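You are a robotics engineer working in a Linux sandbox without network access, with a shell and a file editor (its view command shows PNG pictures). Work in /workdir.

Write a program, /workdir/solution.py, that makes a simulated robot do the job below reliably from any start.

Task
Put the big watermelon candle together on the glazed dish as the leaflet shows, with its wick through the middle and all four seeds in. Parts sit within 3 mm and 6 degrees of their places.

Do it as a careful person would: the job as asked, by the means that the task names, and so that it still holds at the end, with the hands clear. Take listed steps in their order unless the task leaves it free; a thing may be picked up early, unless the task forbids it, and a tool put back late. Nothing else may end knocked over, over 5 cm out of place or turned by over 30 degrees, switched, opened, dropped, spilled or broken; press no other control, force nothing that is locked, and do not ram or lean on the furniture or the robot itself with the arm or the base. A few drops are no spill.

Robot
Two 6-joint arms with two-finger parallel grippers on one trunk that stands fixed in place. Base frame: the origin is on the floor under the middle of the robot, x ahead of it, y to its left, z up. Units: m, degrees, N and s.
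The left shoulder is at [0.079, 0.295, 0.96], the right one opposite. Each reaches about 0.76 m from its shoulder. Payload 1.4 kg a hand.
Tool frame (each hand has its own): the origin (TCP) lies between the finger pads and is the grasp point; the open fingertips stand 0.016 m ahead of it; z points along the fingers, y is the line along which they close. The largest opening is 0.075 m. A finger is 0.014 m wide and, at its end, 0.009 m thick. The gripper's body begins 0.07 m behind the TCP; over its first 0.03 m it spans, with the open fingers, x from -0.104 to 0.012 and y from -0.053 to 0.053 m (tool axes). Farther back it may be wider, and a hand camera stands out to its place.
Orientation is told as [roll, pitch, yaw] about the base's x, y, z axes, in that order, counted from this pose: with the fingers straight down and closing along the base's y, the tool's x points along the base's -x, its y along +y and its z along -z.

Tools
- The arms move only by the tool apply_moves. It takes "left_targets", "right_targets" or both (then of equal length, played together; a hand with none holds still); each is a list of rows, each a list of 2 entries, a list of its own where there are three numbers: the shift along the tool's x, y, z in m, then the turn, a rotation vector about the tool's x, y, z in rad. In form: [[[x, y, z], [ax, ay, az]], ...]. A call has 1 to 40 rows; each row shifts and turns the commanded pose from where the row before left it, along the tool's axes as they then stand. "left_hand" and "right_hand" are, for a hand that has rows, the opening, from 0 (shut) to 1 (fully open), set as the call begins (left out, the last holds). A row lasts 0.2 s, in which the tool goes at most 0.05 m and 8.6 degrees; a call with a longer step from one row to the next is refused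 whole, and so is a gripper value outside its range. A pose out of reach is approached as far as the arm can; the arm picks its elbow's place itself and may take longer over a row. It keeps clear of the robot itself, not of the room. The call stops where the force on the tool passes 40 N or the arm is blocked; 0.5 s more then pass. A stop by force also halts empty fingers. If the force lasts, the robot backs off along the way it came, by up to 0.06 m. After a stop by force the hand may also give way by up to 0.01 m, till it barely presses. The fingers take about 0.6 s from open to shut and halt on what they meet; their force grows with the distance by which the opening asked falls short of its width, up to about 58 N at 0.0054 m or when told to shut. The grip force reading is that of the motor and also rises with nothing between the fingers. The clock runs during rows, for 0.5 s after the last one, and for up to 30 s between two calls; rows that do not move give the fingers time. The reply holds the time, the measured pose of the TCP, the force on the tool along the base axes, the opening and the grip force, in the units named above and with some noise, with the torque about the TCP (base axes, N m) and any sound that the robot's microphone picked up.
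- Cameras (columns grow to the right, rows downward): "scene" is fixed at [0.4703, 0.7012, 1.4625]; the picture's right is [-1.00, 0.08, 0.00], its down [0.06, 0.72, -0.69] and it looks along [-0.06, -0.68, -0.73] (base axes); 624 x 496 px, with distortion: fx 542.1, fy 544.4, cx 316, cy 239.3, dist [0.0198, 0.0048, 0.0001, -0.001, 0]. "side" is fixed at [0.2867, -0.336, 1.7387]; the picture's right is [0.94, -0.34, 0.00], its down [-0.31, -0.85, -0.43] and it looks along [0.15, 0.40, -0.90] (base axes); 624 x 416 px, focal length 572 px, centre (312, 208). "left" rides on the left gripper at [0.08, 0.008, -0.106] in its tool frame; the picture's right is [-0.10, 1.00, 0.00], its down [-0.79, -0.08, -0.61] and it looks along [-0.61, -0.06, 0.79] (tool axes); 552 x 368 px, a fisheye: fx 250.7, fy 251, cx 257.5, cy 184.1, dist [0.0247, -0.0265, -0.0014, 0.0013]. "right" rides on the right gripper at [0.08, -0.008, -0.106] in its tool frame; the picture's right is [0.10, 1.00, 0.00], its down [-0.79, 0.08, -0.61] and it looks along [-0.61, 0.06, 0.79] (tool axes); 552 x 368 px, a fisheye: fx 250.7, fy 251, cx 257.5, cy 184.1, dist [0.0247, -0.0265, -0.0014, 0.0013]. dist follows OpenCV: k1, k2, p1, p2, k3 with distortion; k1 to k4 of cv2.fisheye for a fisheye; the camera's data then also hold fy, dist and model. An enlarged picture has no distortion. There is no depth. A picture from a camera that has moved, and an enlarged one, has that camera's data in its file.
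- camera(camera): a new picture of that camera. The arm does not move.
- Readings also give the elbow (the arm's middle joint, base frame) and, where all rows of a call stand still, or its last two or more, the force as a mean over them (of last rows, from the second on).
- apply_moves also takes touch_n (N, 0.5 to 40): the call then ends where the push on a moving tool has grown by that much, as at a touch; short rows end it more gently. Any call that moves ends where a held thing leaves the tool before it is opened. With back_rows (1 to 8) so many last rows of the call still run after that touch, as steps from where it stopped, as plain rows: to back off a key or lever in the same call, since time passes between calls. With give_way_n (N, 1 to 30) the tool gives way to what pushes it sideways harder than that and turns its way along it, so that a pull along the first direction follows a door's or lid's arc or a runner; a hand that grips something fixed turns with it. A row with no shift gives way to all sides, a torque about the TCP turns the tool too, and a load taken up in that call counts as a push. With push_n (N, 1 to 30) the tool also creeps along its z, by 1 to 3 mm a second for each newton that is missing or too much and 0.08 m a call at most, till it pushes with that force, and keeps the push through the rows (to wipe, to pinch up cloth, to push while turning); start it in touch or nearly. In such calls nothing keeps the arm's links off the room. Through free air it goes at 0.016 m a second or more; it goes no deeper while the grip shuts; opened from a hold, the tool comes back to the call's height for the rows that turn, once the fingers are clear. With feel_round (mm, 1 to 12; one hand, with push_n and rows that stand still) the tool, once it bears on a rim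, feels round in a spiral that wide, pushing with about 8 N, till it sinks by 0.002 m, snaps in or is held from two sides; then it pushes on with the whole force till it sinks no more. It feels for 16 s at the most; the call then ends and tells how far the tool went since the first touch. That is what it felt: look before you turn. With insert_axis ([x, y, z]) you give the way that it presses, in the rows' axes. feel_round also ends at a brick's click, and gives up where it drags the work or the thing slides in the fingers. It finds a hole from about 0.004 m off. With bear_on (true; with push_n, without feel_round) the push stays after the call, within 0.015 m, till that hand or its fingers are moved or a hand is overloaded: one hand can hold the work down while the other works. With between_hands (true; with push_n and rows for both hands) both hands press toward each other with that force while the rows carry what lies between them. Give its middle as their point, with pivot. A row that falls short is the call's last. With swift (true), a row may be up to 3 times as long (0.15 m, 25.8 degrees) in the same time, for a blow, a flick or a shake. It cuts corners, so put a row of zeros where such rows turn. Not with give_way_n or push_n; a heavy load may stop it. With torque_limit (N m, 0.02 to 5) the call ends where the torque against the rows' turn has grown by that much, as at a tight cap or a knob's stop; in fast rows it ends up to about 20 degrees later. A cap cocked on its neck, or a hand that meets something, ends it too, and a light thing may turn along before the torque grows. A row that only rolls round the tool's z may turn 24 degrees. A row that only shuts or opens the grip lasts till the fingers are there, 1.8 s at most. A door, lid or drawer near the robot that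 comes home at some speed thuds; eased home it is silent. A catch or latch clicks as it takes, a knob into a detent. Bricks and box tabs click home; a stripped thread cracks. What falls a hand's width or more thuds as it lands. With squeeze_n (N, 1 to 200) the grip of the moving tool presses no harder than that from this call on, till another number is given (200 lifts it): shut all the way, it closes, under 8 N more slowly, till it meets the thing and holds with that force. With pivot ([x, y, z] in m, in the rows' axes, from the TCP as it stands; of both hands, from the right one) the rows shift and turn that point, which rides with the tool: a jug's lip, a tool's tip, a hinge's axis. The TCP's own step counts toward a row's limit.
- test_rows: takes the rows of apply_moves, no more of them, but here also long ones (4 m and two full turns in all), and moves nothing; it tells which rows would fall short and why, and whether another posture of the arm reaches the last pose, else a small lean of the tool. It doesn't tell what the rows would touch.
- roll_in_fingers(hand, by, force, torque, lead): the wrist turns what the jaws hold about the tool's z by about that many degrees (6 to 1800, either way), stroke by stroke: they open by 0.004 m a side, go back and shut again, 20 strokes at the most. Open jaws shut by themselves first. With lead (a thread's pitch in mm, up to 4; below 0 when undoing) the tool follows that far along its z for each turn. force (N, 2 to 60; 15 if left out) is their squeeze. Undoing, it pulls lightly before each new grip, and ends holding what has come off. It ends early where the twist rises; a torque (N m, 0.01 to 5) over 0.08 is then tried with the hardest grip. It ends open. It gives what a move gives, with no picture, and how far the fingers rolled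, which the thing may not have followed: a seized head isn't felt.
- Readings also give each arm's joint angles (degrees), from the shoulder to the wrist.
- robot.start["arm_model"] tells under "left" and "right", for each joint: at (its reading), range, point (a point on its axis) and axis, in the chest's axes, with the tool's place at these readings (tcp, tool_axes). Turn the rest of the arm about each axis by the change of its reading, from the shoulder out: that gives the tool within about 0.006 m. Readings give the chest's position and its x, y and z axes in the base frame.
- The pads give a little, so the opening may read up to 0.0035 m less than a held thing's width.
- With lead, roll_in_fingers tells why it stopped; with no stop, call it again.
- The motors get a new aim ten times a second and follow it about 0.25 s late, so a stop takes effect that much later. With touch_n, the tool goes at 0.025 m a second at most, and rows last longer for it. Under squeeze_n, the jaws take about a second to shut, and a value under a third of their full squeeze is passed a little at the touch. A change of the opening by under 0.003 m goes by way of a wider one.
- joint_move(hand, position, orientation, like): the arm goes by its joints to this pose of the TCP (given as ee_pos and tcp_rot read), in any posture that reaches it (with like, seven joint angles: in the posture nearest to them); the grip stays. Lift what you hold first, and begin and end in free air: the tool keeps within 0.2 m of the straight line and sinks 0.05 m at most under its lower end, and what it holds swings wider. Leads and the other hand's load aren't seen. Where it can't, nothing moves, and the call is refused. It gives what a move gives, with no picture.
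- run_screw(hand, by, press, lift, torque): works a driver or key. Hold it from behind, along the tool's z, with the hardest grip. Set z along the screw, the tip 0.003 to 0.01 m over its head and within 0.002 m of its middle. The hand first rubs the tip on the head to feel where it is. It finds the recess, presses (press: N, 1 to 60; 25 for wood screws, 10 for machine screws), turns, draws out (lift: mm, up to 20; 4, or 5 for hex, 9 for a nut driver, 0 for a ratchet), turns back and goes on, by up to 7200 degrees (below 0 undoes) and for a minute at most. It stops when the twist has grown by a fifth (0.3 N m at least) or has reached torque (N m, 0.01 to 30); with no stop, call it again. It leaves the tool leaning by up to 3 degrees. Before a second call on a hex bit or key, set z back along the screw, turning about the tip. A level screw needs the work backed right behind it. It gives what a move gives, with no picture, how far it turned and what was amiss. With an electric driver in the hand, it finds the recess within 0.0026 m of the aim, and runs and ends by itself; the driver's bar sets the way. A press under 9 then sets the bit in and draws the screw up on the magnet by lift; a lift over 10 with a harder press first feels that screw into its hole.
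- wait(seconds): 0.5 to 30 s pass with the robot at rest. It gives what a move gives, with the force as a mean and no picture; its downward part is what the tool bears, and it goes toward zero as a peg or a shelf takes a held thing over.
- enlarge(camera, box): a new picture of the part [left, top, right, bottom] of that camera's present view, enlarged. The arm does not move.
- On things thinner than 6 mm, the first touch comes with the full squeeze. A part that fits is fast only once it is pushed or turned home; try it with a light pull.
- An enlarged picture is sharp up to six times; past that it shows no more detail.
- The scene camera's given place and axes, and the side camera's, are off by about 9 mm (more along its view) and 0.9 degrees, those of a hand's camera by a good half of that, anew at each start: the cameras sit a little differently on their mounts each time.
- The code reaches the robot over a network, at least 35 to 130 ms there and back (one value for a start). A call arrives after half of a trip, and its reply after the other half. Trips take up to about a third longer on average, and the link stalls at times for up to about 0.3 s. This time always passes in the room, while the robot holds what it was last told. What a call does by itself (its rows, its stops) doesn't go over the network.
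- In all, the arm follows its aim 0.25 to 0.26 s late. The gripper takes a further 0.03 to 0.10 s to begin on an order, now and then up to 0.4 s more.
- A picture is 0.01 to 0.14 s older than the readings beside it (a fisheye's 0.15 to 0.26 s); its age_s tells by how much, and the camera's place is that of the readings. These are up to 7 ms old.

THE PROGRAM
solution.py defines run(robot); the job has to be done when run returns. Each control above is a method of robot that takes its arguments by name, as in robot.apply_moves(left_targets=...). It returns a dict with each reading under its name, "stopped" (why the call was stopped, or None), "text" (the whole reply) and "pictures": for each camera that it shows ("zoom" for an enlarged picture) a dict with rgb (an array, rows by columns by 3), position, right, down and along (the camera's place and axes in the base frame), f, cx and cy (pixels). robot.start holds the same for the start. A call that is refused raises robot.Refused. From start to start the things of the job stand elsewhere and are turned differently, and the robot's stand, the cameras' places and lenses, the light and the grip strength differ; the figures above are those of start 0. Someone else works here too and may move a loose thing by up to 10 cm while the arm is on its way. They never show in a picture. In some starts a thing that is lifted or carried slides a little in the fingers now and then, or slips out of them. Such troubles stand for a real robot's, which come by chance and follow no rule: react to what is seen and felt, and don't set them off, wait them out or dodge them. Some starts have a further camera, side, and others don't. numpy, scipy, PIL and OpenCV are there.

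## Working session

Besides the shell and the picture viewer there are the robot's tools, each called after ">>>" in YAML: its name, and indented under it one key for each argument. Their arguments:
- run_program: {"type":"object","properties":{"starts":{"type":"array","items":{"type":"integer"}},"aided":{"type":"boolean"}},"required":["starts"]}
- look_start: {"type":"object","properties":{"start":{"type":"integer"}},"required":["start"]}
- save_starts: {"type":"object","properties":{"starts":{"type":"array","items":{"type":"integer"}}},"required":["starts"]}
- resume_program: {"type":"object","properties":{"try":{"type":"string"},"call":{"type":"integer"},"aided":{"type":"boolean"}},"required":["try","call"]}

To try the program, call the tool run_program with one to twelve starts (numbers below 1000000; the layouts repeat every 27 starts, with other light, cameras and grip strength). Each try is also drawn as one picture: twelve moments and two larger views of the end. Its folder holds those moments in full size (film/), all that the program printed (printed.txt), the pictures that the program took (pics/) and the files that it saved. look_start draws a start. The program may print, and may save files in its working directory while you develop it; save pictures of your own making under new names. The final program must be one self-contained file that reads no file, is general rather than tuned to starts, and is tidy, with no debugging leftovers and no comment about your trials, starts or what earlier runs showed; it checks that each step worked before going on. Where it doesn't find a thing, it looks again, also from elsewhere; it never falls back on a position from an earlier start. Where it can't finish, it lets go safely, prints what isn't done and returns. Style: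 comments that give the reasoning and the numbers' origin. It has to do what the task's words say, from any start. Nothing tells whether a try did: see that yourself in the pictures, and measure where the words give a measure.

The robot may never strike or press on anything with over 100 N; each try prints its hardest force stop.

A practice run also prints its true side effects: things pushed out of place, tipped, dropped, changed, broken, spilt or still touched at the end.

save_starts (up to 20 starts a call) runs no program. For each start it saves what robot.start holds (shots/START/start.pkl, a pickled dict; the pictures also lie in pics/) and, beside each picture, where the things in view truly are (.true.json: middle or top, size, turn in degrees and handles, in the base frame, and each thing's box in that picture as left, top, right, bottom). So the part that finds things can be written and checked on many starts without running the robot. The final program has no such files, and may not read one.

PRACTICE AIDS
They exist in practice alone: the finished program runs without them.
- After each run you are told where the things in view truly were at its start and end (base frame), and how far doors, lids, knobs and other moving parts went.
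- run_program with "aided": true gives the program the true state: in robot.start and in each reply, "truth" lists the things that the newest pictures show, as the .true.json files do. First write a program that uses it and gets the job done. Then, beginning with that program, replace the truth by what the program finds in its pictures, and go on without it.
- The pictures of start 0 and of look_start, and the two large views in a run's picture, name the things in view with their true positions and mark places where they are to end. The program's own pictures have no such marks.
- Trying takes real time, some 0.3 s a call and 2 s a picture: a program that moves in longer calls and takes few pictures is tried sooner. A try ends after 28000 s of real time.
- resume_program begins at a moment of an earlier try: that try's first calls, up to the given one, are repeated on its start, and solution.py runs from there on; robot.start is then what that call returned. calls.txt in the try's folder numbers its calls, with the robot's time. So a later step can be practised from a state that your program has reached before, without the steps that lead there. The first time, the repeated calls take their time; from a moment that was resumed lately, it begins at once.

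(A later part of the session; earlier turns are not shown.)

View /tmp/a.png

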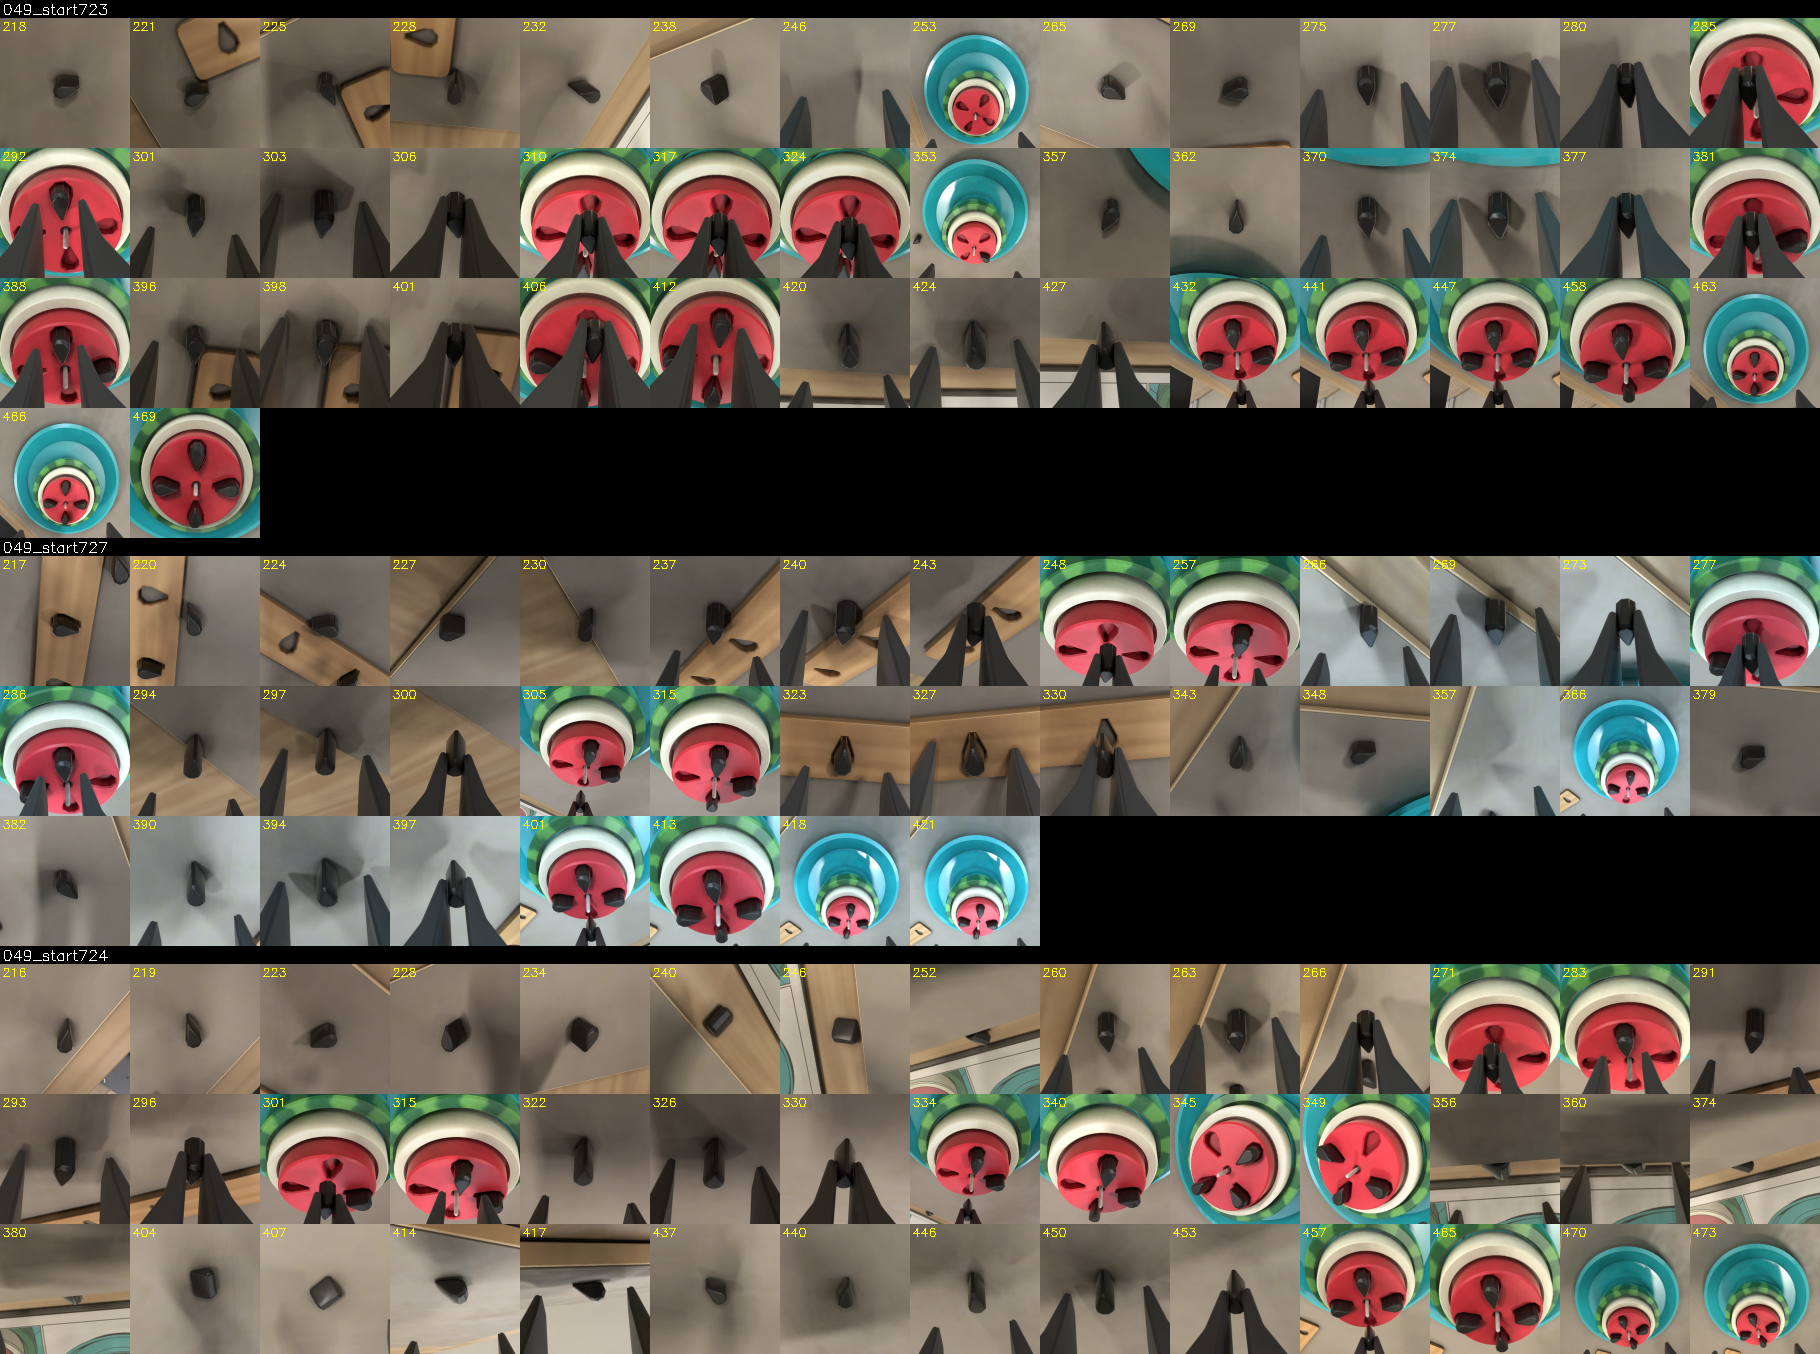

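View /tmp/b.png

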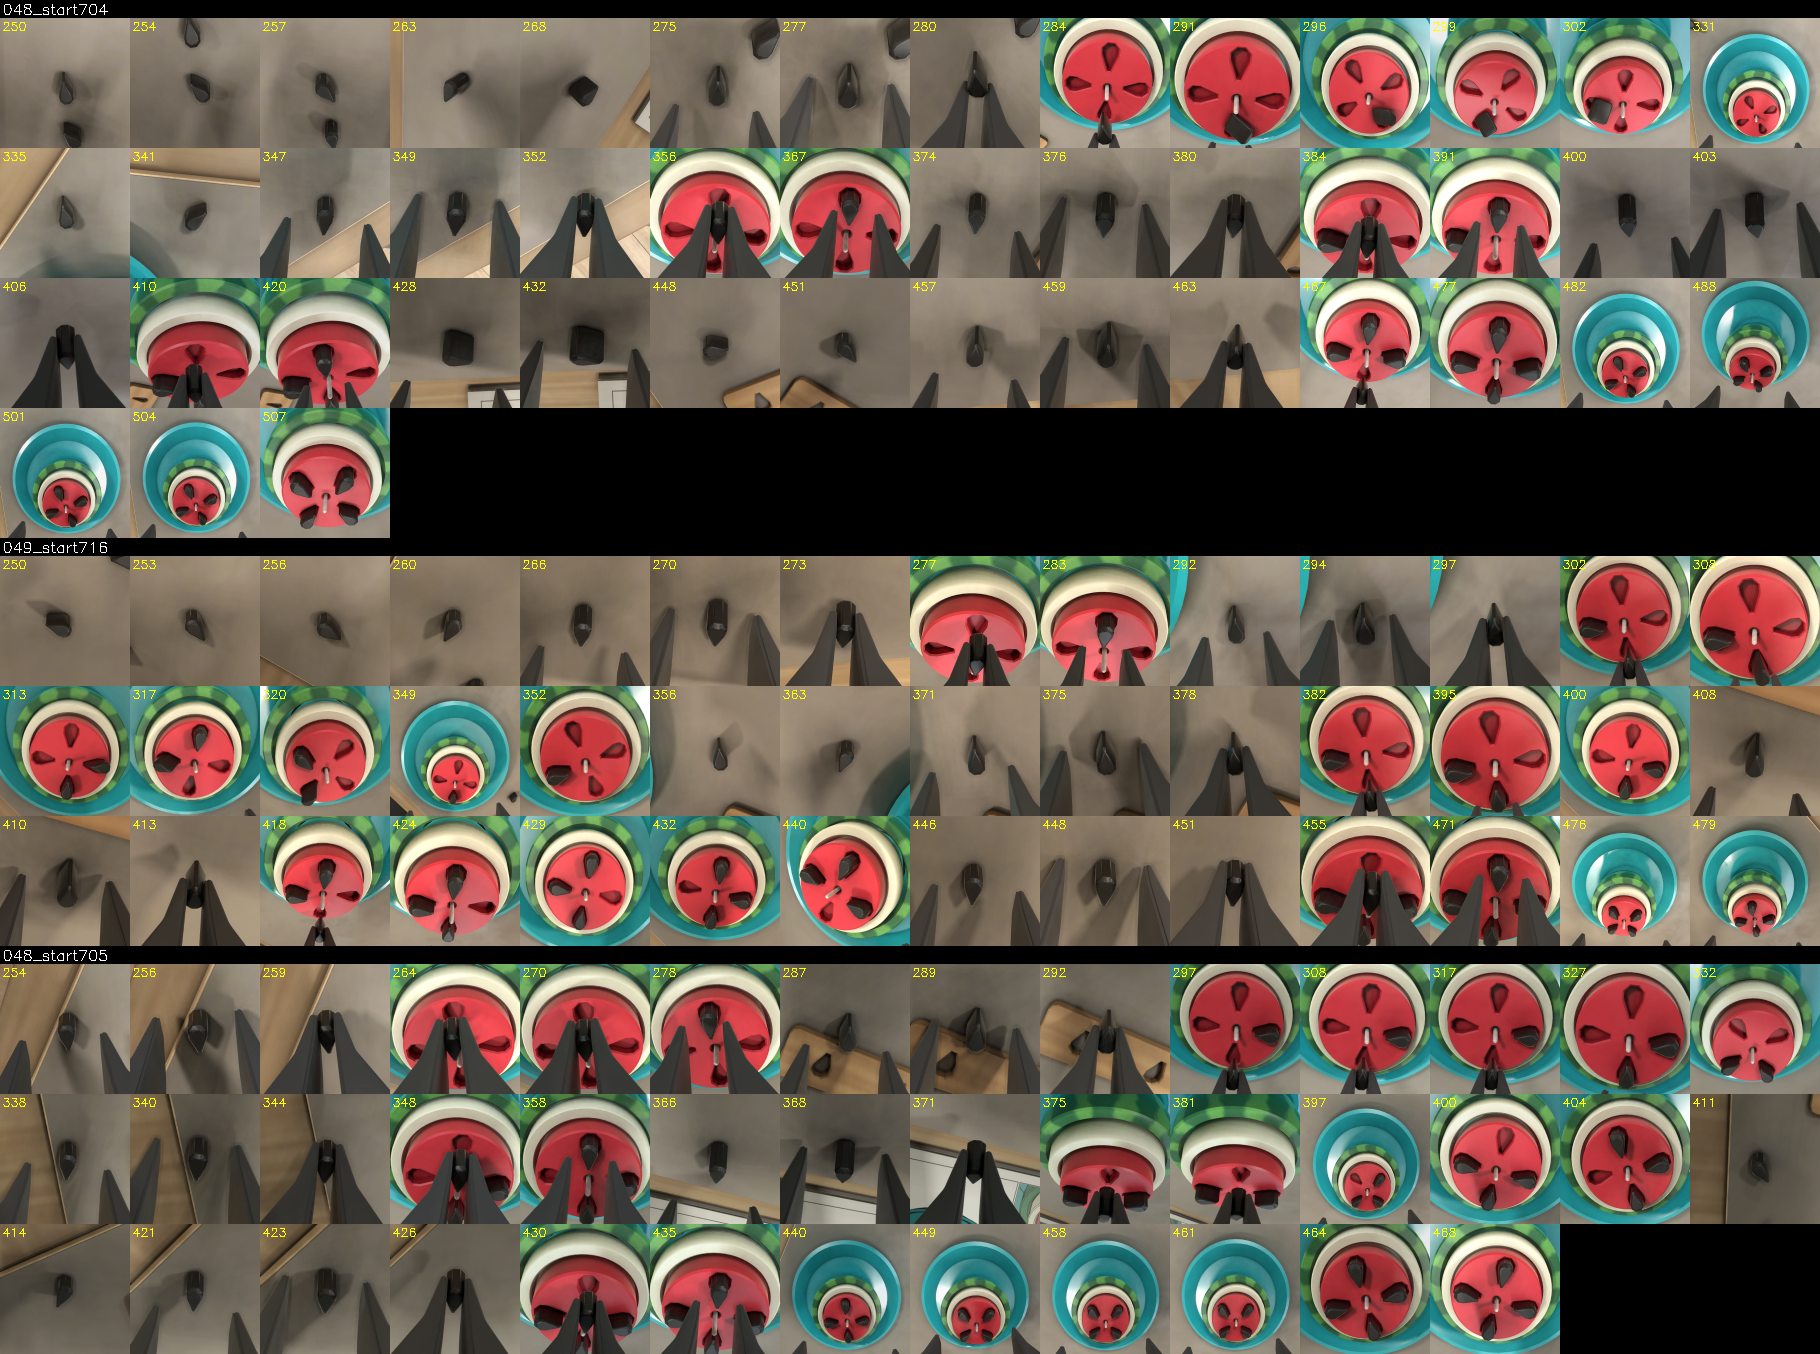

